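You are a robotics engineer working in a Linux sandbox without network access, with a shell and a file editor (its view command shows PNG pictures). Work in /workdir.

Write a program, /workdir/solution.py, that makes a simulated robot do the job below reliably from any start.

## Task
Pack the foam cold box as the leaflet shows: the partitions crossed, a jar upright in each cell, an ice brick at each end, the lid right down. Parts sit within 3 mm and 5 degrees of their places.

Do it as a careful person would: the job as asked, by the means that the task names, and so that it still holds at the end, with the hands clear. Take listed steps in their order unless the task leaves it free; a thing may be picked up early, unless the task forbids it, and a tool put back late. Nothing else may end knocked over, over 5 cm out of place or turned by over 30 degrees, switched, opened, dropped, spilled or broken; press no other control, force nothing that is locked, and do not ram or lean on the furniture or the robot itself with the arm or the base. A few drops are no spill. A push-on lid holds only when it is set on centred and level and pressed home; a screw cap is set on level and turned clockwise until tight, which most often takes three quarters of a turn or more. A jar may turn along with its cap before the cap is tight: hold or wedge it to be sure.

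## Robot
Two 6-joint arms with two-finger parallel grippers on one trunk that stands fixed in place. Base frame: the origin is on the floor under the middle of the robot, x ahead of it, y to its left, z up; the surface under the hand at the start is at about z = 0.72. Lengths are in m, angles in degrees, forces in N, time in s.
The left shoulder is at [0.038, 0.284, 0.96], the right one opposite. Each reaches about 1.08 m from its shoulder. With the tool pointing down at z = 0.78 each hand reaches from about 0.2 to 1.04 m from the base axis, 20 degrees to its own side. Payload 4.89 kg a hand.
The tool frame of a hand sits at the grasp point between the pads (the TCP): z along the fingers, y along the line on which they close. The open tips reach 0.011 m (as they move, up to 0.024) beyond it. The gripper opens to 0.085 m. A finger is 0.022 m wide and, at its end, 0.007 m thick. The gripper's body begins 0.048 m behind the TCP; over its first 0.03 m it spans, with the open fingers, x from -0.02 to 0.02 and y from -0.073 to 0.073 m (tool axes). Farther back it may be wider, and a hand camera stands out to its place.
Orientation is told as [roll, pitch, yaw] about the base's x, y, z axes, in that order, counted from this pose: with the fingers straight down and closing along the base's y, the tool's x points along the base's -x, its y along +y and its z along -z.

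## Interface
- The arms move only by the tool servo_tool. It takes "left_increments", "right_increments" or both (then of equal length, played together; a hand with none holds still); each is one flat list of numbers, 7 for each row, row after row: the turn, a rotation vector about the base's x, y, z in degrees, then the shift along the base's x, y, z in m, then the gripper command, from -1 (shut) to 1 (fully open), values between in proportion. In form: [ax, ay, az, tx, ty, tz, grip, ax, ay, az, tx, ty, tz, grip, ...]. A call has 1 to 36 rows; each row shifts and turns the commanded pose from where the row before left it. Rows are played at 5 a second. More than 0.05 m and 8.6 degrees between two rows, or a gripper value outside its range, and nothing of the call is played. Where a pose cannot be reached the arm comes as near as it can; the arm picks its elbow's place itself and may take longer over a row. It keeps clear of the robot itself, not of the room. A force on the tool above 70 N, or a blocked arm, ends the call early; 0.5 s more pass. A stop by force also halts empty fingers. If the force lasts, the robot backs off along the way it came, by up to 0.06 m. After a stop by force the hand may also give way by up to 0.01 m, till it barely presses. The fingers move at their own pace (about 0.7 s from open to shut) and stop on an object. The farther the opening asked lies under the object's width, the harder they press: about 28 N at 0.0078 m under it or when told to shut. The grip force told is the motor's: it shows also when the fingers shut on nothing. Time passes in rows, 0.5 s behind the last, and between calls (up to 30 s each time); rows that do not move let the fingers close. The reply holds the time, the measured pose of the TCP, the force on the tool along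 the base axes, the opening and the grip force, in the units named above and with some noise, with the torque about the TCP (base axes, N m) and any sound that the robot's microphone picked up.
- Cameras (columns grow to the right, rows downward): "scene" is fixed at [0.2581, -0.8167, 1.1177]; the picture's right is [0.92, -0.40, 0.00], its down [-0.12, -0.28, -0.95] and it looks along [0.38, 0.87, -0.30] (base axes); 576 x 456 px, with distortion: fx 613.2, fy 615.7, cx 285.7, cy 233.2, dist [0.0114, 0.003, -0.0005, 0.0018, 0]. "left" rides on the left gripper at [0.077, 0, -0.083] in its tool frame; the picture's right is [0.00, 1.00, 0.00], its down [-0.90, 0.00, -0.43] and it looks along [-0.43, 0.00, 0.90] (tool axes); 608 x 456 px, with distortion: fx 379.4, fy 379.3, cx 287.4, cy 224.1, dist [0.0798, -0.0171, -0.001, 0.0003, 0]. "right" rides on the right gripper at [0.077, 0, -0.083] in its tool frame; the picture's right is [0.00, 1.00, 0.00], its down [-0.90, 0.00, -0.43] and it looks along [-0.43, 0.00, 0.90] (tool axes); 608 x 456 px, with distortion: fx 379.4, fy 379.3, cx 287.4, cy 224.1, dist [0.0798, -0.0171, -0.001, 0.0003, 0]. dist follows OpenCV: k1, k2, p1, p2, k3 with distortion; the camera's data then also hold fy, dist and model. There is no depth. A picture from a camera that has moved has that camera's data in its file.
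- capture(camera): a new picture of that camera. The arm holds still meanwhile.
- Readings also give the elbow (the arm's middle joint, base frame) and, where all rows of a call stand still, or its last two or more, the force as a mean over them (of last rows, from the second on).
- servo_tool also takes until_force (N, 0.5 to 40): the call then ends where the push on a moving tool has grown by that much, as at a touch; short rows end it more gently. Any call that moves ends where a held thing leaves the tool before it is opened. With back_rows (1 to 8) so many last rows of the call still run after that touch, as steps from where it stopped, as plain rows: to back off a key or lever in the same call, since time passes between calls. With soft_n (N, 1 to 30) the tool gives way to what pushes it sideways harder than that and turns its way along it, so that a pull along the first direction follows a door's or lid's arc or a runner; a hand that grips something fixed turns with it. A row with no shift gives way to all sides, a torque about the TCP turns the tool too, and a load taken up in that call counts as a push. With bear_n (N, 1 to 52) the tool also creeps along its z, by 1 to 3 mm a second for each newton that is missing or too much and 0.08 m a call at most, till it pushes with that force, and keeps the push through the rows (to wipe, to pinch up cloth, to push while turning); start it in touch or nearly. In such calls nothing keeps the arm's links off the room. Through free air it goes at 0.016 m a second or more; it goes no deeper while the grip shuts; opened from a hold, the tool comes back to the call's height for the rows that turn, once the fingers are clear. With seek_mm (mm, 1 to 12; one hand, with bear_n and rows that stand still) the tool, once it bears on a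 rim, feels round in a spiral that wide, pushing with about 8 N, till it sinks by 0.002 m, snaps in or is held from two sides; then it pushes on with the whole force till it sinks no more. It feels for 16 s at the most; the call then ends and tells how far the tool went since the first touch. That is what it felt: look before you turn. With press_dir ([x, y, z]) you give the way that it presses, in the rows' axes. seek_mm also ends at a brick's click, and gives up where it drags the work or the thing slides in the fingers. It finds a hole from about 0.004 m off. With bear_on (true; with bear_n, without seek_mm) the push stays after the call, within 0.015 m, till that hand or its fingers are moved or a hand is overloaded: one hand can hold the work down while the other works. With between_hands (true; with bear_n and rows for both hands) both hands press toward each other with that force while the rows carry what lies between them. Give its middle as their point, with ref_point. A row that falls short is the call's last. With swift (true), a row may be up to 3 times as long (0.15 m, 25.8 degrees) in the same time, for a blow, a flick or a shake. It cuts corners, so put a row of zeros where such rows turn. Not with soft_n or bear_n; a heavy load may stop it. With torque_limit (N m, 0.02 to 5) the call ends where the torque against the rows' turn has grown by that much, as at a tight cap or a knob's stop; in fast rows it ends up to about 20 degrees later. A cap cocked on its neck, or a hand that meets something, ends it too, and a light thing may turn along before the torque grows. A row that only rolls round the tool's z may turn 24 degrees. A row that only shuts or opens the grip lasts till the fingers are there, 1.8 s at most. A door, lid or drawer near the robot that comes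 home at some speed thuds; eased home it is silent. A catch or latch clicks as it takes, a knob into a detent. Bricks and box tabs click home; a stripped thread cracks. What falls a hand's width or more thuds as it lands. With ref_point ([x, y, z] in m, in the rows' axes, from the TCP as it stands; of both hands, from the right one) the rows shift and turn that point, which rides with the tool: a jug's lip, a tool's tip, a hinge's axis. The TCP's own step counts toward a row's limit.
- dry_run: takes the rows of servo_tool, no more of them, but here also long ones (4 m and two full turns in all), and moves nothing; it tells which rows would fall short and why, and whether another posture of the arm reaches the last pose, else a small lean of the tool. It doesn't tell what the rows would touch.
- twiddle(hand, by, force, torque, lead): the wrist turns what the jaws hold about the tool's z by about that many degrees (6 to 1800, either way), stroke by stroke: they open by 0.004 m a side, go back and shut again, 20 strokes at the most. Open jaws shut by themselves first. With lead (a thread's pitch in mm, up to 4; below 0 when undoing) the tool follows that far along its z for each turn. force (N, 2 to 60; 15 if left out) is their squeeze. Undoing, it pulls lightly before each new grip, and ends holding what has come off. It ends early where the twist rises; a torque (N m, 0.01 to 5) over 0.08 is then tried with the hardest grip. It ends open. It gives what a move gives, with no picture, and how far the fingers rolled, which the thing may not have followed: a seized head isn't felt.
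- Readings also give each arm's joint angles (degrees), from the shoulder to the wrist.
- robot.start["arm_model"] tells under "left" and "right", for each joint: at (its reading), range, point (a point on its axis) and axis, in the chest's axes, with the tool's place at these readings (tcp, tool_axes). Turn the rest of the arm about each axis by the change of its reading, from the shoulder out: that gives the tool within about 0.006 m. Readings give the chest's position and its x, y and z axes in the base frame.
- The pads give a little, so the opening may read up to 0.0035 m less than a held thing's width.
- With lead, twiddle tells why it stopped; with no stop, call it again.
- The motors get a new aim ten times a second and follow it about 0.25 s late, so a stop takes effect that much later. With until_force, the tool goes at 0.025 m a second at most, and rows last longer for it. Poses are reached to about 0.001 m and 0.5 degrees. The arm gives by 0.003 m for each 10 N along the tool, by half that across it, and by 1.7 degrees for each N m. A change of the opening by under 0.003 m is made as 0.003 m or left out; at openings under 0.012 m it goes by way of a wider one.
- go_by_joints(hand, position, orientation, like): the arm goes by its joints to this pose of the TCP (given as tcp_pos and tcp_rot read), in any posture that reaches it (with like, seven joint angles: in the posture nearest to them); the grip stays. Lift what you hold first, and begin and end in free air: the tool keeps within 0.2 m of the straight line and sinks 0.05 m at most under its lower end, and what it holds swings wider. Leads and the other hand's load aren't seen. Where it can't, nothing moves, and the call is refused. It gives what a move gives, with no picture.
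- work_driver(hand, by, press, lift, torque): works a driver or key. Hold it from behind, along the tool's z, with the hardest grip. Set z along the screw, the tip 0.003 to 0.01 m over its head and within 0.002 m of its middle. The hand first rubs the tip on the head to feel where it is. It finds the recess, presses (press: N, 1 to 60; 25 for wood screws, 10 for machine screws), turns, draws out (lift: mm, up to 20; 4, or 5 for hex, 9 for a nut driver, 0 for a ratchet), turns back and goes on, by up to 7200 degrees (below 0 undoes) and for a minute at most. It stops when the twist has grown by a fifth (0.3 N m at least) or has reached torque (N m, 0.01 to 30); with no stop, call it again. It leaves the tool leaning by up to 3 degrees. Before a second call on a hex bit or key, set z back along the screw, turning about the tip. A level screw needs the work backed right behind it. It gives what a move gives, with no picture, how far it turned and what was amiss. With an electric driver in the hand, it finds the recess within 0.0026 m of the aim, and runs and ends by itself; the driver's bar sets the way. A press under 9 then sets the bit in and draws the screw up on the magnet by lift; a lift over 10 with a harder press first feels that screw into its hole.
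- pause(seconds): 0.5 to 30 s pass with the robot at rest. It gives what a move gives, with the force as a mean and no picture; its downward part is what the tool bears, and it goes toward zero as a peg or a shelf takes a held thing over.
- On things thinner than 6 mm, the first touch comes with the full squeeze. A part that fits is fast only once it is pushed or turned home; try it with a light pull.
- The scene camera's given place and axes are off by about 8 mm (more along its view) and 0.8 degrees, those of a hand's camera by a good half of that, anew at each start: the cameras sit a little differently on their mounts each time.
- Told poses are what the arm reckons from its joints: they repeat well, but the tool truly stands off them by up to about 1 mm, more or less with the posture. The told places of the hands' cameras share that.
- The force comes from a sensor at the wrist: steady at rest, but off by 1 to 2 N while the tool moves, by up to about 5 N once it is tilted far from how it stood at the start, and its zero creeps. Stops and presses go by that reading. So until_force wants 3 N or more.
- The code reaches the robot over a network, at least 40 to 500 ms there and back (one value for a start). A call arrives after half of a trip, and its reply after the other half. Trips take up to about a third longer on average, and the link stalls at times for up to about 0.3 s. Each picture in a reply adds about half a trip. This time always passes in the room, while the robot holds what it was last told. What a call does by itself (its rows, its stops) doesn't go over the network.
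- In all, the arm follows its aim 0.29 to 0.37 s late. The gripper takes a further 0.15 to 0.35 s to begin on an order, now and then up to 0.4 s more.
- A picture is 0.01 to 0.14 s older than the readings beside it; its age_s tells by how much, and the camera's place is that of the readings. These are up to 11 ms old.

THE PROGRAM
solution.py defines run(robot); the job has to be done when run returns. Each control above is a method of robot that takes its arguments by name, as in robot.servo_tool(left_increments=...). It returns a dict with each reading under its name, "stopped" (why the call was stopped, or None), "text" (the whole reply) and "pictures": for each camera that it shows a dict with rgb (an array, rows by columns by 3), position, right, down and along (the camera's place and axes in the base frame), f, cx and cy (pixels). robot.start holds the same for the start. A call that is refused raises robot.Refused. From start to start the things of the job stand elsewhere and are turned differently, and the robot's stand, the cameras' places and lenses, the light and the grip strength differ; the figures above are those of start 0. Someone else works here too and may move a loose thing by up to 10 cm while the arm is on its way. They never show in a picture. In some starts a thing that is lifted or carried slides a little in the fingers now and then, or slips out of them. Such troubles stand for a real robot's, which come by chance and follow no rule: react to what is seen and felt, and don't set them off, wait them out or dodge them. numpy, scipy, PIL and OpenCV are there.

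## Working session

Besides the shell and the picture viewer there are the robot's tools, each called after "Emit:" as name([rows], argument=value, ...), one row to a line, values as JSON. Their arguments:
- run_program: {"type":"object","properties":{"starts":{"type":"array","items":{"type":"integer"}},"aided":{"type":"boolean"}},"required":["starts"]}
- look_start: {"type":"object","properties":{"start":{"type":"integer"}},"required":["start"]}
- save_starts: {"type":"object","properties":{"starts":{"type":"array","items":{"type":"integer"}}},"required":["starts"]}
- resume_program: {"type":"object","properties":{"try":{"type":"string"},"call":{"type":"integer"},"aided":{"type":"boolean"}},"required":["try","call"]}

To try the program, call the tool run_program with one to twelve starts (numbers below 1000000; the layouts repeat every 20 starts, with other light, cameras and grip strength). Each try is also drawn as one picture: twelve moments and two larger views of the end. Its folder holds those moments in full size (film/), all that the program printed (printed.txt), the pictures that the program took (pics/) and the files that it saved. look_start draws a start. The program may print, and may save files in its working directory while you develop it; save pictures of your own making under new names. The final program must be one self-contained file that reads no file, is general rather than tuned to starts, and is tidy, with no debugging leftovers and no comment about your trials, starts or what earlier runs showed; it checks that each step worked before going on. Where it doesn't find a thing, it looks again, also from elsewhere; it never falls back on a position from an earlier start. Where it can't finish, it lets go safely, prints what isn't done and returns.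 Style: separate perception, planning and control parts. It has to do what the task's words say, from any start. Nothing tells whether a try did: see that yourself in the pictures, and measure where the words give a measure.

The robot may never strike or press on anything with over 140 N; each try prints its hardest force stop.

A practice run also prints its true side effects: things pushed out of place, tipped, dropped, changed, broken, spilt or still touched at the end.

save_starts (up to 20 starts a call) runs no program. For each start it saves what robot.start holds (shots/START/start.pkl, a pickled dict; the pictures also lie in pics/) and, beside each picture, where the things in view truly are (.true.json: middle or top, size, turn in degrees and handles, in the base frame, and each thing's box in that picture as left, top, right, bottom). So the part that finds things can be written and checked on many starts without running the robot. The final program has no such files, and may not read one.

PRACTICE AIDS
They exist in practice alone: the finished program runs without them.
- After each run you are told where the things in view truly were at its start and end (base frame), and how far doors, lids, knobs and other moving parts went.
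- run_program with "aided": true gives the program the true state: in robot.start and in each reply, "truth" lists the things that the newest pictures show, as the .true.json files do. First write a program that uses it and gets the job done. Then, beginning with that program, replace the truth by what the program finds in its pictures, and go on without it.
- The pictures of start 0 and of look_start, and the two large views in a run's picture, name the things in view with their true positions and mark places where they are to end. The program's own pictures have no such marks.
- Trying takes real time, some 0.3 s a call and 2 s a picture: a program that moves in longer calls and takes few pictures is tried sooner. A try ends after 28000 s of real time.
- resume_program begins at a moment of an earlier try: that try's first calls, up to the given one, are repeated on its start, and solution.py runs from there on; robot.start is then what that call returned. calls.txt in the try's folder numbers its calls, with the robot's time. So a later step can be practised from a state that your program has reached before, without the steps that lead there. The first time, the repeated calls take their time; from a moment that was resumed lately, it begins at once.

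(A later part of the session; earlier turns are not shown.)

Emit:
run_program(starts=[43,50,51,52,49,53,54,55], aided=true)

```text
start 43: the program ran to its end; ended at 395 s after 177 calls; force stops 0; side effects: none; picture: runs/048_start43/film.png
truly, at the start (base frame, m): foam cold box middle [0.75, 0.06, 0.755], turned -90.0 degrees; short partition middle [0.627, 0.384, 0.754], turned -91.0 degrees; long partition middle [0.679, 0.383, 0.754], turned -91.0 degrees; crab roe jar middle [0.702, -0.145, 0.76], turned -94.0 degrees; crab roe jar middle [0.696, -0.228, 0.76], turned -94.0 degrees; crab roe jar middle [0.62, -0.139, 0.76], turned -94.0 degrees; crab roe jar middle [0.614, -0.223, 0.76], turned -94.0 degrees; blue ice brick middle [0.811, -0.154, 0.759], turned -94.0 degrees; blue ice brick middle [0.806, -0.234, 0.759], turned -94.0 degrees; foam lid middle [0.841, 0.386, 0.759], turned 164.0 degrees; new waybill label middle [0.695, -0.515, 0.795], turned -90.0 degrees; red tape gun middle [0.753, -0.386, 0.749], turned 2.0 degrees; label feeder middle [0.721, -0.515, 0.757], turned -90.0 degrees; jar tray middle [0.724, -0.188, 0.727], turned -94.0 degrees
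truly, at the end (base frame, m): foam cold box middle [0.75, 0.06, 0.755], turned -90.0 degrees; short partition middle [0.75, 0.06, 0.759], turned 180.0 degrees; long partition middle [0.75, 0.06, 0.759], turned 90.0 degrees; crab roe jar middle [0.702, -0.145, 0.76], turned -94.0 degrees; crab roe jar middle [0.696, -0.228, 0.76], turned -94.0 degrees; crab roe jar middle [0.62, -0.139, 0.76], turned -94.0 degrees; crab roe jar middle [0.614, -0.223, 0.76], turned -94.0 degrees; blue ice brick middle [0.811, -0.154, 0.759], turned -94.0 degrees; blue ice brick middle [0.806, -0.234, 0.759], turned -94.0 degrees; foam lid middle [0.841, 0.386, 0.759], turned 164.0 degrees; new waybill label middle [0.695, -0.515, 0.795], turned -90.0 degrees; label feeder middle [0.721, -0.515, 0.757], turned -90.0 degrees; partition rack middle [0.747, 0.382, 0.732], turned -91.0 degrees; red tape gun middle [0.753, -0.386, 0.749], turned 2.0 degrees
Setback: the short partition slipped out of the fingers.
Setback: the long partition slipped out of the fingers.
Setback: the long partition slipped out of the fingers.
Setback: end.
Done: the box is packed and the lid is right down.

start 50: the program ran to its end; ended at 364 s after 161 calls; force stops 0; side effects: none; picture: runs/048_start50/film.png
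truly, at the start (base frame, m): foam cold box middle [0.682, -0.05, 0.755], turned -99.0 degrees; short partition middle [0.579, 0.307, 0.754], turned -90.0 degrees; long partition middle [0.631, 0.307, 0.754], turned -90.0 degrees; crab roe jar middle [0.678, -0.256, 0.76], turned -88.0 degrees; crab roe jar middle [0.681, -0.34, 0.76], turned -88.0 degrees; crab roe jar middle [0.597, -0.259, 0.76], turned -88.0 degrees; crab roe jar middle [0.599, -0.343, 0.76], turned -88.0 degrees; blue ice brick middle [0.788, -0.255, 0.759], turned -88.0 degrees; blue ice brick middle [0.791, -0.335, 0.759], turned -88.0 degrees; foam lid middle [0.757, 0.308, 0.759], turned -90.0 degrees; jar tray middle [0.705, -0.297, 0.727], turned -88.0 degrees; red tape gun middle [0.704, -0.486, 0.749], turned 2.0 degrees; new waybill label middle [0.645, -0.615, 0.795], turned -90.0 degrees; label feeder middle [0.671, -0.615, 0.757], turned -90.0 degrees
truly, at the end (base frame, m): foam cold box middle [0.681, -0.05, 0.755], turned -98.0 degrees; short partition middle [0.682, -0.05, 0.759], turned -8.0 degrees; long partition middle [0.682, -0.051, 0.759], turned -98.0 degrees; crab roe jar middle [0.678, -0.256, 0.76], turned -88.0 degrees; crab roe jar middle [0.681, -0.34, 0.76], turned -88.0 degrees; crab roe jar middle [0.597, -0.259, 0.76], turned -88.0 degrees; crab roe jar middle [0.599, -0.343, 0.76], turned -88.0 degrees; blue ice brick middle [0.788, -0.255, 0.759], turned -88.0 degrees; blue ice brick middle [0.791, -0.335, 0.759], turned -88.0 degrees; foam lid middle [0.758, 0.308, 0.759], turned -89.0 degrees; new waybill label middle [0.645, -0.615, 0.795], turned -90.0 degrees; red tape gun middle [0.704, -0.486, 0.749], turned 2.0 degrees; label feeder middle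 [0.671, -0.615, 0.757], turned -90.0 degrees; partition rack middle [0.7, 0.308, 0.732], turned -90.0 degrees; jar tray middle [0.705, -0.297, 0.727], turned -88.0 degrees
Setback: the short partition slipped out of the fingers.
Setback: the long partition slipped out of the fingers.
Setback: end.
Done: the box is packed and the lid is right down.

start 51: the program ran to its end; ended at 334 s after 142 calls; force stops 0; side effects: none; picture: runs/048_start51/film.png
truly, at the start (base frame, m): foam cold box middle [0.735, -0.044, 0.755], turned -87.0 degrees; short partition middle [0.57, 0.312, 0.754], turned -94.0 degrees; long partition middle [0.622, 0.308, 0.754], turned -94.0 degrees; crab roe jar middle [0.648, -0.247, 0.76], turned -87.0 degrees; crab roe jar middle [0.652, -0.331, 0.76], turned -87.0 degrees; crab roe jar middle [0.566, -0.251, 0.76], turned -87.0 degrees; crab roe jar middle [0.57, -0.335, 0.76], turned -87.0 degrees; blue ice brick middle [0.758, -0.244, 0.759], turned -87.0 degrees; blue ice brick middle [0.762, -0.324, 0.759], turned -87.0 degrees; foam lid middle [0.783, 0.288, 0.759], turned 89.0 degrees; new waybill label middle [0.645, -0.615, 0.795], turned -90.0 degrees; red tape gun middle [0.704, -0.486, 0.749], turned 2.0 degrees; partition rack middle [0.689, 0.303, 0.732], turned -94.0 degrees; label feeder middle [0.671, -0.615, 0.757], turned -90.0 degrees; jar tray middle [0.675, -0.288, 0.727], turned -87.0 degrees
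truly, at the end (base frame, m): foam cold box middle [0.736, -0.045, 0.755], turned -88.0 degrees; short partition middle [0.736, -0.045, 0.759], turned -178.0 degrees; long partition middle [0.736, -0.045, 0.759], turned -88.0 degrees; crab roe jar middle [0.648, -0.247, 0.76], turned -87.0 degrees; crab roe jar middle [0.652, -0.331, 0.76], turned -87.0 degrees; crab roe jar middle [0.566, -0.251, 0.76], turned -87.0 degrees; crab roe jar middle [0.57, -0.335, 0.76], turned -87.0 degrees; blue ice brick middle [0.758, -0.244, 0.759], turned -87.0 degrees; blue ice brick middle [0.762, -0.324, 0.759], turned -87.0 degrees; foam lid middle [0.783, 0.288, 0.759], turned 89.0 degrees; new waybill label middle [0.645, -0.615, 0.795], turned -90.0 degrees; red tape gun middle [0.704, -0.486, 0.749], turned 2.0 degrees; label feeder middle [0.671, -0.615, 0.757], turned -90.0 degrees; jar tray middle [0.675, -0.288, 0.727], turned -87.0 degrees; partition rack middle [0.69, 0.303, 0.732], turned -94.0 degrees
Setback: the short partition slipped out of the fingers.
Setback: the long partition slipped out of the fingers.
Setback: end.
Done: the box is packed and the lid is right down.

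start 52: the program ran to its end; ended at 323 s after 136 calls; force stops 0; side effects: none; picture: runs/048_start52/film.png
truly, at the start (base frame, m): foam cold box middle [0.691, -0.044, 0.755], turned -90.0 degrees; short partition middle [0.615, 0.297, 0.754], turned -88.0 degrees; long partition middle [0.667, 0.299, 0.754], turned -88.0 degrees; crab roe jar middle [0.693, -0.245, 0.76], turned -96.0 degrees; crab roe jar middle [0.685, -0.329, 0.76], turned -96.0 degrees; crab roe jar middle [0.612, -0.237, 0.76], turned -96.0 degrees; crab roe jar middle [0.603, -0.321, 0.76], turned -96.0 degrees; blue ice brick middle [0.802, -0.259, 0.759], turned -96.0 degrees; blue ice brick middle [0.794, -0.338, 0.759], turned -96.0 degrees; foam lid middle [0.793, 0.304, 0.759], turned -88.0 degrees; jar tray middle [0.714, -0.29, 0.727], turned -96.0 degrees; red tape gun middle [0.703, -0.486, 0.749], turned 2.0 degrees; partition rack middle [0.735, 0.302, 0.732], turned -88.0 degrees; new waybill label middle [0.645, -0.615, 0.795], turned -90.0 degrees; label feeder middle [0.671, -0.615, 0.757], turned -90.0 degrees
truly, at the end (base frame, m): foam cold box middle [0.692, -0.044, 0.755], turned -90.0 degrees; short partition middle [0.692, -0.044, 0.759], turned 0.0 degrees; long partition middle [0.692, -0.044, 0.759], turned -90.0 degrees; crab roe jar middle [0.693, -0.245, 0.76], turned -96.0 degrees; crab roe jar middle [0.685, -0.329, 0.76], turned -96.0 degrees; crab roe jar middle [0.612, -0.237, 0.76], turned -96.0 degrees; crab roe jar middle [0.603, -0.321, 0.76], turned -96.0 degrees; blue ice brick middle [0.802, -0.259, 0.759], turned -96.0 degrees; blue ice brick middle [0.794, -0.338, 0.759], turned -96.0 degrees; foam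 lid middle [0.793, 0.304, 0.759], turned -88.0 degrees; new waybill label middle [0.645, -0.615, 0.795], turned -90.0 degrees; red tape gun middle [0.703, -0.486, 0.749], turned 2.0 degrees; label feeder middle [0.671, -0.615, 0.757], turned -90.0 degrees; jar tray middle [0.714, -0.29, 0.727], turned -96.0 degrees; partition rack middle [0.735, 0.302, 0.732], turned -88.0 degrees
Setback: the short partition slipped out of the fingers.
Setback: the long partition slipped out of the fingers.
Setback: end.
Done: the box is packed and the lid is right down.

start 49: the program ran to its end; ended at 355 s after 137 calls; force stops 0; side effects: none; picture: runs/048_start49/film.png
truly, at the start (base frame, m): foam cold box middle [0.78, 0.05, 0.755], turned -79.0 degrees; short partition middle [0.655, 0.409, 0.754], turned -92.0 degrees; long partition middle [0.707, 0.408, 0.754], turned -92.0 degrees; crab roe jar middle [0.716, -0.16, 0.76], turned -89.0 degrees; crab roe jar middle [0.717, -0.244, 0.76], turned -89.0 degrees; crab roe jar middle [0.634, -0.161, 0.76], turned -89.0 degrees; crab roe jar middle [0.635, -0.245, 0.76], turned -89.0 degrees; blue ice brick middle [0.826, -0.161, 0.759], turned -89.0 degrees; blue ice brick middle [0.827, -0.241, 0.759], turned -89.0 degrees; foam lid middle [0.872, 0.418, 0.759], turned -25.0 degrees; new waybill label middle [0.695, -0.515, 0.795], turned -90.0 degrees; red tape gun middle [0.753, -0.386, 0.749], turned 2.0 degrees; label feeder middle [0.721, -0.515, 0.757], turned -90.0 degrees; jar tray middle [0.742, -0.202, 0.727], turned -89.0 degrees; partition rack middle [0.775, 0.406, 0.732], turned -92.0 degrees
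truly, at the end (base frame, m): foam cold box middle [0.78, 0.05, 0.755], turned -79.0 degrees; short partition middle [0.773, 0.091, 0.735], turned -169.0 degrees; long partition middle [0.707, 0.408, 0.754], turned -92.0 degrees; crab roe jar middle [0.716, -0.16, 0.76], turned -89.0 degrees; crab roe jar middle [0.717, -0.244, 0.76], turned -89.0 degrees; crab roe jar middle [0.634, -0.161, 0.76], turned -89.0 degrees; crab roe jar middle [0.635, -0.245, 0.76], turned -89.0 degrees; blue ice brick middle [0.826, -0.161, 0.759], turned -89.0 degrees; blue ice brick middle [0.827, -0.241, 0.759], turned -89.0 degrees; foam lid middle [0.872, 0.418, 0.759], turned -25.0 degrees; new waybill label middle [0.695, -0.515, 0.795], turned -90.0 degrees; label feeder middle [0.721, -0.515, 0.757], turned -90.0 degrees; red tape gun middle [0.753, -0.386, 0.749], turned 2.0 degrees
Setback: the short partition slipped out of the fingers.
Setback: the fallen short partition cannot be got at.
Setback: the fallen short partition cannot be got at.
Setback: the fallen short partition cannot be got at.
Setback: the fallen short partition cannot be got at.
Setback: the fallen short partition cannot be got at.
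Setback: the fallen short partition cannot be got at.
Setback: the fallen short partition cannot be got at.
Not in place: short partition, long partition, jar, jar, jar, jar, ice brick, ice brick, lid.

start 53: the program ran to its end; ended at 2355 s after 825 calls; force stops 0; side effects: none; picture: runs/048_start53/film.png
truly, at the start (base frame, m): foam cold box middle [0.706, 0.009, 0.755], turned -83.0 degrees; short partition middle [0.649, 0.348, 0.754], turned -88.0 degrees; long partition middle [0.701, 0.35, 0.754], turned -88.0 degrees; crab roe jar middle [0.739, -0.209, 0.76], turned -84.0 degrees; crab roe jar middle [0.748, -0.293, 0.76], turned -84.0 degrees; crab roe jar middle [0.658, -0.217, 0.76], turned -84.0 degrees; crab roe jar middle [0.666, -0.301, 0.76], turned -84.0 degrees; blue ice brick middle [0.849, -0.2, 0.759], turned -84.0 degrees; blue ice brick middle [0.857, -0.28, 0.759], turned -84.0 degrees; foam lid middle [0.827, 0.355, 0.759], turned -88.0 degrees; partition rack middle [0.769, 0.353, 0.732], turned -88.0 degrees; red tape gun middle [0.753, -0.436, 0.749], turned 2.0 degrees; new waybill label middle [0.695, -0.565, 0.795], turned -90.0 degrees; label feeder middle [0.721, -0.565, 0.757], turned -90.0 degrees; jar tray middle [0.768, -0.248, 0.727], turned -84.0 degrees
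truly, at the end (base frame, m): foam cold box middle [0.706, 0.005, 0.755], turned -83.0 degrees; short partition middle [0.638, 0.337, 0.739], turned -157.0 degrees; long partition middle [0.701, 0.35, 0.754], turned -88.0 degrees; crab roe jar middle [0.739, -0.209, 0.76], turned -84.0 degrees; crab roe jar middle [0.748, -0.293, 0.76], turned -84.0 degrees; crab roe jar middle [0.658, -0.217, 0.76], turned -84.0 degrees; crab roe jar middle [0.666, -0.301, 0.76], turned -84.0 degrees; blue ice brick middle [0.849, -0.2, 0.759], turned -84.0 degrees; blue ice brick middle [0.857, -0.28, 0.759], turned -84.0 degrees; foam lid middle [0.827, 0.355, 0.759], turned -87.0 degrees; new waybill label middle [0.695, -0.565, 0.795], turned -90.0 degrees; label feeder middle [0.721, -0.565, 0.757], turned -90.0 degrees; red tape gun middle [0.753, -0.436, 0.749], turned 2.0 degrees
Setback: the short partition slipped out of the fingers.
Setback: there is no room for the short partition.
Setback: there is no room for the short partition.
Setback: there is no room for the short partition.
Setback: the short partition slipped out of the fingers.
Setback: no short partition is to be seen within reach.
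Setback: the fingers met something on the way to the fallen short partition.
Setback: the fingers met something on the way to the fallen short partition.
Setback: the fingers met something on the way to the fallen short partition.
Setback: the fingers met something on the way to the fallen short partition.
Setback: the fingers met something on the way to the fallen short partition.
Setback: the fingers met something on the way to the fallen short partition.
Setback: the fingers met something on the way to the fallen short partition.
Not in place: short partition, long partition, jar, jar, jar, jar, ice brick, ice brick, lid.

start 54: the program ran to its end; ended at 403 s after 176 calls; force stops 0; side effects: none; picture: runs/048_start54/film.png
truly, at the start (base frame, m): foam cold box middle [0.662, -0.053, 0.755], turned -90.0 degrees; short partition middle [0.563, 0.3, 0.754], turned -95.0 degrees; long partition middle [0.615, 0.295, 0.754], turned -95.0 degrees; crab roe jar middle [0.682, -0.249, 0.76], turned -93.0 degrees; crab roe jar middle [0.677, -0.333, 0.76], turned -93.0 degrees; crab roe jar middle [0.6, -0.244, 0.76], turned -93.0 degrees; crab roe jar middle [0.595, -0.328, 0.76], turned -93.0 degrees; blue ice brick middle [0.792, -0.257, 0.759], turned -93.0 degrees; blue ice brick middle [0.787, -0.337, 0.759], turned -93.0 degrees; foam lid middle [0.74, 0.283, 0.759], turned -95.0 degrees; red tape gun middle [0.703, -0.486, 0.749], turned 2.0 degrees; jar tray middle [0.705, -0.292, 0.727], turned -93.0 degrees; new waybill label middle [0.645, -0.615, 0.795], turned -90.0 degrees; label feeder middle [0.671, -0.615, 0.757], turned -90.0 degrees; partition rack middle [0.683, 0.289, 0.732], turned -95.0 degrees
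truly, at the end (base frame, m): foam cold box middle [0.661, -0.055, 0.755], turned -89.0 degrees; short partition middle [0.661, -0.056, 0.759], turned -179.0 degrees; long partition middle [0.661, -0.056, 0.759], turned -89.0 degrees; crab roe jar middle [0.682, -0.249, 0.76], turned -93.0 degrees; crab roe jar middle [0.677, -0.333, 0.76], turned -93.0 degrees; crab roe jar middle [0.6, -0.244, 0.76], turned -93.0 degrees; crab roe jar middle [0.595, -0.328, 0.76], turned -93.0 degrees; blue ice brick middle [0.792, -0.257, 0.759], turned -93.0 degrees; blue ice brick middle [0.787, -0.337, 0.759], turned -93.0 degrees; foam lid middle [0.738, 0.284, 0.759], turned -95.0 degrees; new waybill label middle [0.645, -0.615, 0.795], turned -90.0 degrees; red tape gun middle [0.703, -0.486, 0.749], turned 2.0 degrees; label feeder middle [0.671, -0.615, 0.757], turned -90.0 degrees; partition rack middle [0.681, 0.289, 0.732], turned -95.0 degrees; jar tray middle [0.705, -0.292, 0.727], turned -93.0 degrees
Setback: the short partition slipped out of the fingers.
Setback: the long partition slipped out of the fingers.
Setback: end.
Done: the box is packed and the lid is right down.

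start 55: the program ran to its end; ended at 307 s after 142 calls; force stops 0; side effects: none; picture: runs/048_start55/film.png
truly, at the start (base frame, m): foam cold box middle [0.709, -0.042, 0.755], turned -86.0 degrees; short partition middle [0.572, 0.285, 0.754], turned -92.0 degrees; long partition middle [0.624, 0.284, 0.754], turned -92.0 degrees; crab roe jar middle [0.69, -0.254, 0.76], turned -90.0 degrees; crab roe jar middle [0.69, -0.338, 0.76], turned -90.0 degrees; crab roe jar middle [0.608, -0.254, 0.76], turned -90.0 degrees; crab roe jar middle [0.608, -0.338, 0.76], turned -90.0 degrees; blue ice brick middle [0.8, -0.256, 0.759], turned -90.0 degrees; blue ice brick middle [0.8, -0.336, 0.759], turned -90.0 degrees; foam lid middle [0.75, 0.28, 0.759], turned -92.0 degrees; partition rack middle [0.692, 0.282, 0.732], turned -92.0 degrees; new waybill label middle [0.645, -0.615, 0.795], turned -90.0 degrees; red tape gun middle [0.703, -0.486, 0.749], turned 2.0 degrees; jar tray middle [0.715, -0.296, 0.727], turned -90.0 degrees; label feeder middle [0.671, -0.615, 0.757], turned -90.0 degrees
truly, at the end (base frame, m): foam cold box middle [0.71, -0.044, 0.755], turned -86.0 degrees; short partition middle [0.709, -0.044, 0.759], turned -176.0 degrees; long partition middle [0.71, -0.044, 0.759], turned 94.0 degrees; crab roe jar middle [0.69, -0.254, 0.76], turned -90.0 degrees; crab roe jar middle [0.69, -0.338, 0.76], turned -90.0 degrees; crab roe jar middle [0.608, -0.254, 0.76], turned -90.0 degrees; crab roe jar middle [0.608, -0.338, 0.76], turned -90.0 degrees; blue ice brick middle [0.8, -0.256, 0.759], turned -90.0 degrees; blue ice brick middle [0.8, -0.336, 0.759], turned -90.0 degrees; foam lid middle [0.75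, 0.28, 0.759], turned -92.0 degrees; new waybill label middle [0.645, -0.615, 0.795], turned -90.0 degrees; red tape gun middle [0.703, -0.486, 0.749], turned 2.0 degrees; label feeder middle [0.671, -0.615, 0.757], turned -90.0 degrees; partition rack middle [0.692, 0.282, 0.732], turned -92.0 degrees; jar tray middle [0.715, -0.296, 0.727], turned -90.0 degrees
Setback: the short partition slipped out of the fingers.
Setback: the long partition slipped out of the fingers.
Setback: end.
Done: the box is packed and the lid is right down.
```

```bash
cd /workdir && cat src/d_plan.py && cat src/b_shapes.py
```

```text
# ============================================================================
# Planning: where the parts go, how they are held and from where they are seen.
# ============================================================================

FLOOR = 0.014       # the box's floor above its foot
LID_SEAT = 0.062    # the lid's foot above the box's when it is right down
CARRY = TABLE + 0.104   # a carried part's foot clears everything on the table at this height
TRAVEL = TABLE + 0.16   # and so does an empty hand with its TCP at this one


@dataclass
class Handling:
    height: float           # of the TCP above the part's foot
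    approach: float         # opening on the way down
    widths: tuple           # least and greatest opening read while it is held
    release: float          # opening to let go
    distance: float         # from which it is measured
    look_turn: float = 0.0  # the hand's yaw for that, from the part's
    along: float = 0.0      # of the TCP from the part's middle
    tolerance: float = 0.003    # how far from its place it may be seen to stand


# The long partition is held off its middle, so that the fingers pass the short one.
HANDLING = {
    SHORT_CARD: Handling(0.049, 0.016, (0.001, 0.005), release=0.018, distance=0.22, look_turn=90, tolerance=0.005),
    LONG_CARD: Handling(0.049, 0.016, (0.001, 0.005), release=0.018, distance=0.22, look_turn=90, tolerance=0.005,
                        along=-0.02),
    JAR: Handling(0.075, 0.066, (0.044, 0.049), release=0.056, distance=0.2, tolerance=0.002),
    BRICK: Handling(0.069, 0.046, (0.024, 0.028), release=0.036, distance=0.22, tolerance=0.0023),
    LID: Handling(0.069, 0.04, (0.012, 0.028), release=0.04, distance=0.32, look_turn=90),
}


@dataclass(eq=False)
class Place:
    shape: Shape
    pose: np.ndarray    # in the box's frame


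CONTENTS = [Place(SHORT_CARD, upright(0, 0, FLOOR, -90)), Place(LONG_CARD, upright(0, 0, FLOOR)),
            *[Place(JAR, upright(x, y, FLOOR, -90)) for y in (-0.0308, 0.0308) for x in (0.0348, -0.0348)],
            *[Place(BRICK, upright(x, 0, FLOOR, -90)) for x in (0.0905, -0.0905)]]
LID_PLACE = Place(LID, upright(z=LID_SEAT))

# Spots that together show one half of the table, for y on that side.
SWEEP = [(0.64, 0.3), (0.8, 0.3), (0.7, 0.02), (0.48, 0.3), (0.52, 0.02), (0.7, 0.54), (0.86, 0.06)]
# Distance, yaw and lean of views of the box.
OVERHEAD_VIEW = (0.29, 0, 0)
ALL_ROUND_VIEWS = [(0.31, 70, 0), (0.31, -70, 0), (0.24, 0, 0), (0.26, -20, 20)]
INSPECTION_VIEWS = [(0.26, 35, 20), (0.26, -35, 20)]
FALLEN_VIEWS = [(0.27, 65, 12), (0.27, 0, -44), (0.27, -65, 12)]


def pointing(position, yaw=0.0, lean=0.0):
    """A tool pose with the fingers down, leaning away from the camera's side by `lean`."""
    return frame(position, Rotation.from_euler("yz", [-lean, yaw], degrees=True).as_matrix() @ DOWN)


def viewpoint(target, distance, yaw=0.0, lean=0.0):
    """The tool pose that shows `target` in the part of the picture that the fingers leave free."""
    sight = CAMERA_PLACE + distance * np.array([-np.sin(np.radians(18)), 0, np.cos(np.radians(18))])
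    tool = pointing((0, 0, 0), yaw, lean)
    tool[:3, 3] = target - tool[:3, :3] @ sight
    return tool


def box_viewpoint(box, distance, yaw, lean):
    return viewpoint(top_of(BOX, box), distance, wrap(yaw_of(box) - 90) + yaw, lean)


def at_height(pose, z):
    return upright(z=z - pose[2, 3]) @ pose


def facing(pose, yaw):
    """The pose itself or its half turn, whichever has its yaw nearer to `yaw`."""
    return pose if abs(wrap(yaw_of(pose) - yaw, period=360)) <= 90 else pose @ upright(yaw=180)


def tool_on_part(shape, lean):
    handling = HANDLING[shape]
    return pointing((handling.along, 0, handling.height), 0, lean)


def inside(box, pose, margin=0.0):
    return bool(np.all(np.abs(relative(box, pose)[:2, 3]) - margin < (0.125, 0.08)))


def misplacement(shape, pose, target):
    """How far the worst point of a part is from where it belongs, seen from above."""
    if shape.round:
        return apart(pose, target)
    ends = np.outer((-1, 1), (shape.points[:, 0].max(), 0, 0))
    return np.linalg.norm((apply(facing(pose, yaw_of(target)), ends) - apply(target, ends))[:, :2], axis=1).max()


def consensus(shape, poses):
    """The mean of those sightings of a part that another one bears out; None if there are none."""
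    agreed = [pose for pose in poses if sum(misplacement(shape, pose, other) < 0.003 for other in poses) > 1]
    if not agreed:
        return None
    return upright(*np.mean([pose[:3, 3] for pose in agreed], axis=0),
                   np.mean([wrap(yaw_of(pose), yaw_of(agreed[0])) for pose in agreed]))


# ============================================================================
# Planning for a fallen part: how to take it, turn it and stand it up again.
# ============================================================================

MOST_SLANT = 36     # a part can be stood up by a tool that leans so much from its axis


@functools.cache
def gripper(width, opening):
    """The room that the hand takes up while it shuts from `opening` to `width`, in the tool's frame."""
    tip, inner, outer = tip_length(width), width / 2, opening / 2
    solids = [Solid(0.02, max(outer + 0.031, 0.062), -0.08, -0.048), Solid(0.045, 0, -0.2, -0.078),
              Solid(0.035, 0.025, -0.115, -0.062, x=0.068)]
    for half_x, thickness, back in ((0.011, 0.0075, 0), (0.011, 0.0135, 0.007), (0.02, 0.032, 0.039)):
        half_y = (outer + thickness - inner) / 2
        solids += [Solid(half_x, half_y, -0.05, tip - back, y=side * (inner + half_y)) for side in (-1, 1)]
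    return Shape("gripper", [], solids, top=0, rest=0, sure=0)


def clearance(shape, pose, points):
    return distance_to(shape.solids, apply(np.linalg.inv(pose), points)).min()


@dataclass(eq=False)
class Grip:
    tool: np.ndarray    # in the part's frame
    width: float
    opening: float
    flaw: float         # grows as the hold is shallower, tighter to enter and farther off the part's middle

    def slant(self):
        return 180 - tilt_of(self.tool)

    @property
    def room(self):
        return gripper(self.width, self.opening)


def pinches_of(shape):
    """Where the fingers can shut on a part: a point, axes with y along the pinch, and the width there."""
    if shape.round:
        across = [((0, 0, z), upright(yaw=yaw), 0.047 if z > 0.055 else 0.05)
                  for z in (0.007, 0.016, 0.028, 0.045, 0.063) for yaw in range(0, 360, 15)]
        stations = [0]
    else:
        end, half_y, _ = shape.points.max(axis=0) - (0.007, 0, 0)
        across = [((x, 0, z), upright(yaw=yaw), 2 * half_y) for x in np.linspace(-end, end, 7)
                  for z in np.linspace(0.007, shape.top - 0.007, 5) for yaw in (0, 180)]
        stations = [x for x in np.linspace(-end, end, 9) if shape in PARTITIONS or abs(x) > 0.02]
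    return across + [(shape.middle + (x, 0, 0), nudge((0, 0, 0, roll, 0, 0)), shape.top)
                     for x in stations for roll in (-90, 90)]


@functools.cache
def grips_on(shape):
    """The ways to hold a part, from all sides; a partition is held near its border."""
    grips = []
    for (point, axes, width), angle, depth in itertools.product(pinches_of(shape), range(0, 360, 15), (0.012, 0.005)):
        tool = frame(point) @ axes @ nudge((0, 0, 0, 0, angle, 0)) @ upright(z=depth - tip_length(width))
        if shape in PARTITIONS and distance_to(shape.solids, tool[:3, 3]) < 0:
            continue
        if apply(np.linalg.inv(tool), shape.points)[:, 2].min() > -0.04:
            last_resort = width == shape.top and shape is not BRICK
            flaw = np.linalg.norm(np.subtract(point, shape.middle)) / 0.05 + (depth < 0.01) + 3 * last_resort
            grips += [Grip(tool, width, min(width + gap, FULL_OPENING), flaw + tightness)
                      for gap, tightness in ((0.018, 0), (0.009, 0.8))]
    return grips


def unhindered(shape, pose, obstacles, tried):
    """A standing part's pose, turned if it is round, so that the usual grip passes its neighbours; None if it can't."""
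    room = gripper(HANDLING[shape].widths[0], HANDLING[shape].approach)
    for yaw in (0, 90, 45, -45) if shape.round else (0,):
        tool = pose @ upright(yaw=yaw) @ tool_on_part(shape, 0)
        if clearance(room, tool, obstacles) > 0.002 and all(alike(tool, other) < 0.5 for other in tried):
            return pose @ upright(yaw=yaw)
    return None


def pickups(shape, pose, obstacles, tried, margin):
    """Grips that get at a part lying at `pose`, the best first; those like the `tried` tool poses come late."""
    def cost(grip):
        tool = pose @ grip.tool
        likeness = sum(alike(tool, other) for other in tried)
        passes = np.digitize(grip.slant, (MOST_SLANT, 125))
        awkwardness = ((180 - tilt_of(tool)) / 18) ** 2 + (twist_of(tool) / 180) ** 2
        return grip.flaw + awkwardness + 2 * passes + 3 * likeness

    obstacles = obstacles[np.linalg.norm(obstacles - pose[:3, 3], axis=1) < 0.22]
    obstacles = np.vstack([obstacles, (0, 0, 0)])
    lowest = min(TABLE + 0.007, apply(pose, shape.middle)[2] - 0.007)
    for grip in sorted((grip for grip in grips_on(shape) if tilt_of(pose @ grip.tool) > 138), key=cost):
        tool = pose @ grip.tool
        if (abs(twist_of(tool)) < 176 and apply(tool, grip.room.skin(0.004)[0])[:, 2].min() > lowest
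                and clearance(grip.room, tool, obstacles) > margin):
            yield grip


def way_out(shape, pose, obstacles):
    """The short level shift that best leads a part away from what it lies against; None if it lies free."""
    def gaps(shift):
        return distance_to(shape.solids, apply(np.linalg.inv(pose), obstacles - shift))

    if gaps(0).min() > 0.03:
        return None
    return min(disc(0.028, 0)[::3], key=lambda shift: np.exp(-gaps(shift) / 0.01).sum())


@functools.cache
def handovers(shape, held, outward):
    """Grips that the hands take in turn till one can stand the part up, each with the part's turn for passing it.

    The two tools then lean toward each other, each from its own side. None if there is no such way.
    """
    if held.slant < MOST_SLANT:
        return []
    giver = apply(held.tool, held.room.skin(0.005)[0])
    grips = [grip for grip in grips_on(shape) if grip.slant < held.slant - 25 and not MOST_SLANT < grip.slant < 70
             and -0.55 < grip.tool[:3, 2] @ held.tool[:3, 2] < 0.3]
    options = []
    for grip in sorted(grips, key=lambda grip: grip.flaw + grip.slant / 12)[:300]:
        half = np.arccos(grip.tool[:3, 2] @ held.tool[:3, 2]) / 2
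        wanted = [(0, side * outward * np.sin(half), -np.cos(half)) for side in (-1, 1)]
        turn = frame(rotation=Rotation.align_vectors(wanted, [held.tool[:3, 2], grip.tool[:3, 2]])[0].as_matrix())
        twists = np.abs([twist_of(turn @ held.tool), twist_of(turn @ grip.tool)])
        room = min(clearance(grip.room, grip.tool, giver), 0.014) if twists.max() < 125 else 0
        if room > 0.005:
            options.append((grip.flaw + grip.slant / 12 + twists[1] / 180 - room / 0.005, grip, turn))
    for _, grip, turn in sorted(options, key=lambda option: option[0])[:6]:
        rest = handovers(shape, grip, -outward)
        if rest is not None:
            return [(grip, turn @ frame(-shape.middle)), *rest]
    return None


def resting_places(shape, grip, spots, obstacles):
    """Poses to set a part down in on these spots, the best first: upright if the grip allows, else as it hangs."""
    def option(spot, turn):
        pose = upright(*spot[:2, 3]) @ turn @ frame(-shape.middle)
        pose = upright(z=spot[2, 3] - foot_of(shape, pose)) @ pose
        room = min(clearance(shape, pose, obstacles), clearance(grip.room, pose @ grip.tool, obstacles), 0.02)
        return (twist_of(pose @ grip.tool) / 120) ** 2 - room / 0.003 if room > 0.003 else np.inf, pose

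    options = []
    for rank, spot in enumerate(spots):
        if grip.slant < MOST_SLANT:
            turns = [upright(yaw=yaw_of(spot) + yaw) for yaw in range(0, 360, 30 if shape.round else 180)]
        else:
            turns = [frame(rotation=pointing((0, 0, 0), yaw)[:3, :3] @ grip.tool[:3, :3].T) for yaw in (-90, 90)]
        cost, pose = min((option(spot, turn) for turn in turns), key=lambda option: option[0])
        options.append((cost + rank / 8, pose))
    return [pose for cost, pose in sorted(options, key=lambda option: option[0]) if cost < np.inf]


# ============================================================================
# Perception: things are known by the outlines of their convex pieces.
# ============================================================================

# Mixes of red, green and blue in which a colour stands out from what is round it.
HUES = {"tan": (1.0, -0.5, -0.5), "gold": (-0.6, 1.6, -1.0), "blue": (-1.0, 0.0, 1.0)}
# The least change per pixel that counts as an edge.
EDGE_SLOPE = {"light": 0.022, "tan": 0.012, "gold": 0.012, "blue": 0.016}
# Colours as the logarithms of red and of blue over green: the two ends of each one's range, and its width.
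COLOURS = {"gold": ((0.18, -0.55), (0.28, -1.3), 0.12), "orange": ((0.51, -0.22), (0.74, -1.3), 0.115),
           "blue": ((-0.46, 0.37), (-1.0, 0.55), 0.24), "tan": ((0.17, -0.27), (0.27, -0.43), 0.13)}
PAINTS = ["plain", *COLOURS]


def rectangle(half_x, half_y, z):
    return np.array([(x, y, z) for x in (-half_x, half_x) for y in (-half_y, half_y)])


def disc(radius, z):
    angles = np.linspace(0, 2 * np.pi, 48, endpoint=False)
    return np.c_[radius * np.cos(angles), radius * np.sin(angles), np.full(48, z)]


def rounded_block(half_x, half_y, bottom, top, radius):
    octant = np.array([step for step in itertools.product(range(5), repeat=3) if sum(step) == 4], float)
    octant *= radius / np.linalg.norm(octant, axis=1, keepdims=True)
    corner = np.array([half_x, half_y, (top - bottom) / 2]) - radius + octant
    corners = [corner * signs for signs in itertools.product((-1, 1), repeat=3)]
    return np.vstack(corners) + (0, 0, (top + bottom) / 2)


def card_corners(half):
    profile = [(half - 0.004, 0), (half, 0.004), (half, 0.046), (half - 0.004, 0.05)]
    return np.array([(side * x, y, z) for x, z in profile for side in (-1, 1) for y in (-0.0018, 0.0018)])


@dataclass(eq=False)
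class Piece:
    """A convex set of points; `sign` is 1 if it has more of the channel than its surroundings."""
    points: np.ndarray
    channel: str
    sign: int = 1


@dataclass
class Solid:
    """An upright block, or a cylinder if it has no half_y."""
    half_x: float
    half_y: float
    bottom: float
    top: float
    paint: str = "plain"
    x: float = 0.0
    y: float = 0.0

    def distance(self, points):
        """From its surface to the points; negative inside."""
        x, y, z = np.moveaxis(points - (self.x, self.y, (self.bottom + self.top) / 2), -1, 0)
        level = [np.abs(x) - self.half_x, np.abs(y) - self.half_y] if self.half_y else [np.hypot(x, y) - self.half_x]
        beyond = np.array(level + [np.abs(z) - (self.top - self.bottom) / 2])
        return np.linalg.norm(np.maximum(beyond, 0), axis=0) + np.minimum(beyond.max(axis=0), 0)


def distance_to(solids, points):
    return np.min([solid.distance(points) for solid in solids], axis=0)


def skin(solids, spacing, middle=0.0):
    """Evenly spread points of a body's surface, with their normals and the numbers of their paints."""
    extent = np.max([(abs(solid.x) + solid.half_x, abs(solid.y) + (solid.half_y or solid.half_x),
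                      max(solid.top - middle, middle - solid.bottom)) for solid in solids], axis=0)
    axes = [np.arange(-count, count + 1) * spacing if count > 1 else np.array([-half, half])
            for half, count in zip(extent, np.ceil(extent / spacing))]
    grid = np.stack(np.meshgrid(*axes), -1).reshape(-1, 3) + (0, 0, middle)
    points = grid[np.abs(distance_to(solids, grid) - 1e-6) < spacing / 2]
    normals = np.stack([distance_to(solids, points + step) - distance_to(solids, points - step)
                        for step in np.eye(3) * 1e-4], -1)
    normals /= np.linalg.norm(normals, axis=1, keepdims=True) + 1e-12
    points = points - normals * distance_to(solids, points)[:, None]
    paints = np.array([PAINTS.index(solid.paint) for solid in solids])
    return points, normals, paints[np.argmin([solid.distance(points) for solid in solids], axis=0)]


@dataclass(eq=False)
class Shape:
    """A kind of thing, with its origin under its middle and x along its length."""
    name: str
    pieces: list
    solids: list
    top: float              # height of its upper face
    rest: float             # where its foot is expected before it is packed
    sure: float             # support from which a fit counts as the thing
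    round: bool = False
    rival: object = None    # another shape that this one's outline partly fits
    bulk: object = None     # points that span it, where the pieces don't

    @property
    def points(self):
        return np.vstack([piece.points for piece in self.pieces]) if self.bulk is None else self.bulk

    @property
    def middle(self):
        return np.array([0, 0, self.top / 2])

    @functools.cache
    def skin(self, spacing):
        return skin(self.solids, spacing, self.top / 2)


def top_of(shape, pose):
    return apply(pose, (0, 0, shape.top))


def foot_of(shape, pose):
    """The height of a thing's lowest point."""
    return apply(pose, shape.points)[:, 2].min()


def tipped(shape, pose, roll, pitch):
    """The pose turned about the middle of the thing's top."""
    return pose @ nudge((0, 0, shape.top, roll, pitch, 0)) @ upright(z=-shape.top)


def turned(shape, pose):
    """The shape with its outline as it is at this pose."""
    return replace(shape, pieces=[replace(piece, points=apply(pose, piece.points)) for piece in shape.pieces])


BOX = Shape("box", top=0.07, rest=TABLE, sure=0.66, pieces=[
    Piece(rectangle(0.1067, 0.0618, 0.07), "light", -1),
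    Piece(rectangle(0.1125, 0.0671, 0.07), "light"),
    Piece(rounded_block(0.1254, 0.0804, 0, 0.062, 0.009), "light"),
    *[Piece(rectangle(0.004, 0.0278, 0.0495) + (x, y, 0), "light")
      for x in (-0.072, 0.072) for y in (-0.0322, 0.0322)]],
    solids=[Solid(0.125, 0.08, 0, 0.014)] + [solid for side in (-1, 1) for solid in (
        Solid(0.009, 0.08, 0, 0.061, x=side * 0.116), Solid(0.003, 0.067, 0, 0.07, x=side * 0.11),
        Solid(0.125, 0.009, 0, 0.061, y=side * 0.071), Solid(0.112, 0.003, 0, 0.07, y=side * 0.065),
        Solid(0.004, 0.07, 0, 0.0495, x=side * 0.072))])
SHADED_BOX = replace(BOX, sure=0.54)     # as seen from close by, in the shadow of the hand
LID = Shape("lid", top=0.045, rest=TABLE + 0.009, sure=0.72, rival=BOX, pieces=[
    Piece(rounded_block(0.1251, 0.0801, 0, 0.045, 0.009), "light"),
    Piece(rounded_block(0.0443, 0.0123, 0.054, 0.06, 0.003), "light")],
    solids=[Solid(0.125, 0.08, 0, 0.045), Solid(0.044, 0.012, 0, 0.06)])
LONG_CARD = Shape("long partition", top=0.05, rest=TABLE + 0.009, sure=0.74, pieces=[
    Piece(card_corners(0.0752), "tan")],
    solids=[Solid(0.075, 0.0018, 0, 0.05, "tan")])
SHORT_CARD = Shape("short partition", top=0.05, rest=TABLE + 0.009, sure=0.7, rival=LONG_CARD, pieces=[
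    Piece(card_corners(0.0592), "tan")],
    solids=[Solid(0.059, 0.0018, 0, 0.05, "tan")])
PARTITIONS = (SHORT_CARD, LONG_CARD)
SLOTS = {SHORT_CARD: (0.028, 0.046), LONG_CARD: (0.004, 0.022)}     # heights between which each one's slot runs
JAR = Shape("jar", top=0.072, rest=TABLE + 0.004, sure=0.68, round=True, pieces=[
    Piece(np.vstack([disc(0.023, 0.0575), disc(0.023, 0.071), disc(0.0218, 0.0722)]), "gold")],
    bulk=np.vstack([disc(0.025, 0), disc(0.025, 0.05), disc(0.023, 0.072)]),
    solids=[Solid(0.02399, 0, 0, 0.071, "orange"), Solid(0.024, 0, 0.011, 0.041),
            Solid(0.024, 0, 0.0575, 0.072, "gold")])
FALLEN_JAR = replace(JAR, pieces=[
    *JAR.pieces, Piece(np.vstack([disc(0.022, 0), disc(0.0245, 0.003), disc(0.025, 0.0135)]), "tan")])
BRICK = Shape("ice brick", top=0.066, rest=TABLE + 0.004, sure=0.66, pieces=[
    Piece(rounded_block(0.056, 0.0132, 0, 0.066, 0.005), "blue"),
    Piece(np.vstack([disc(0.008, 0.066), disc(0.008, 0.0706)]), "blue", -1)],
    solids=[Solid(0.0552, 0.0126, 0.0006, 0.0654, "blue"), Solid(0.008, 0, 0.05, 0.0706)])
FALLEN_BRICK = replace(BRICK, pieces=BRICK.pieces[:1])
```

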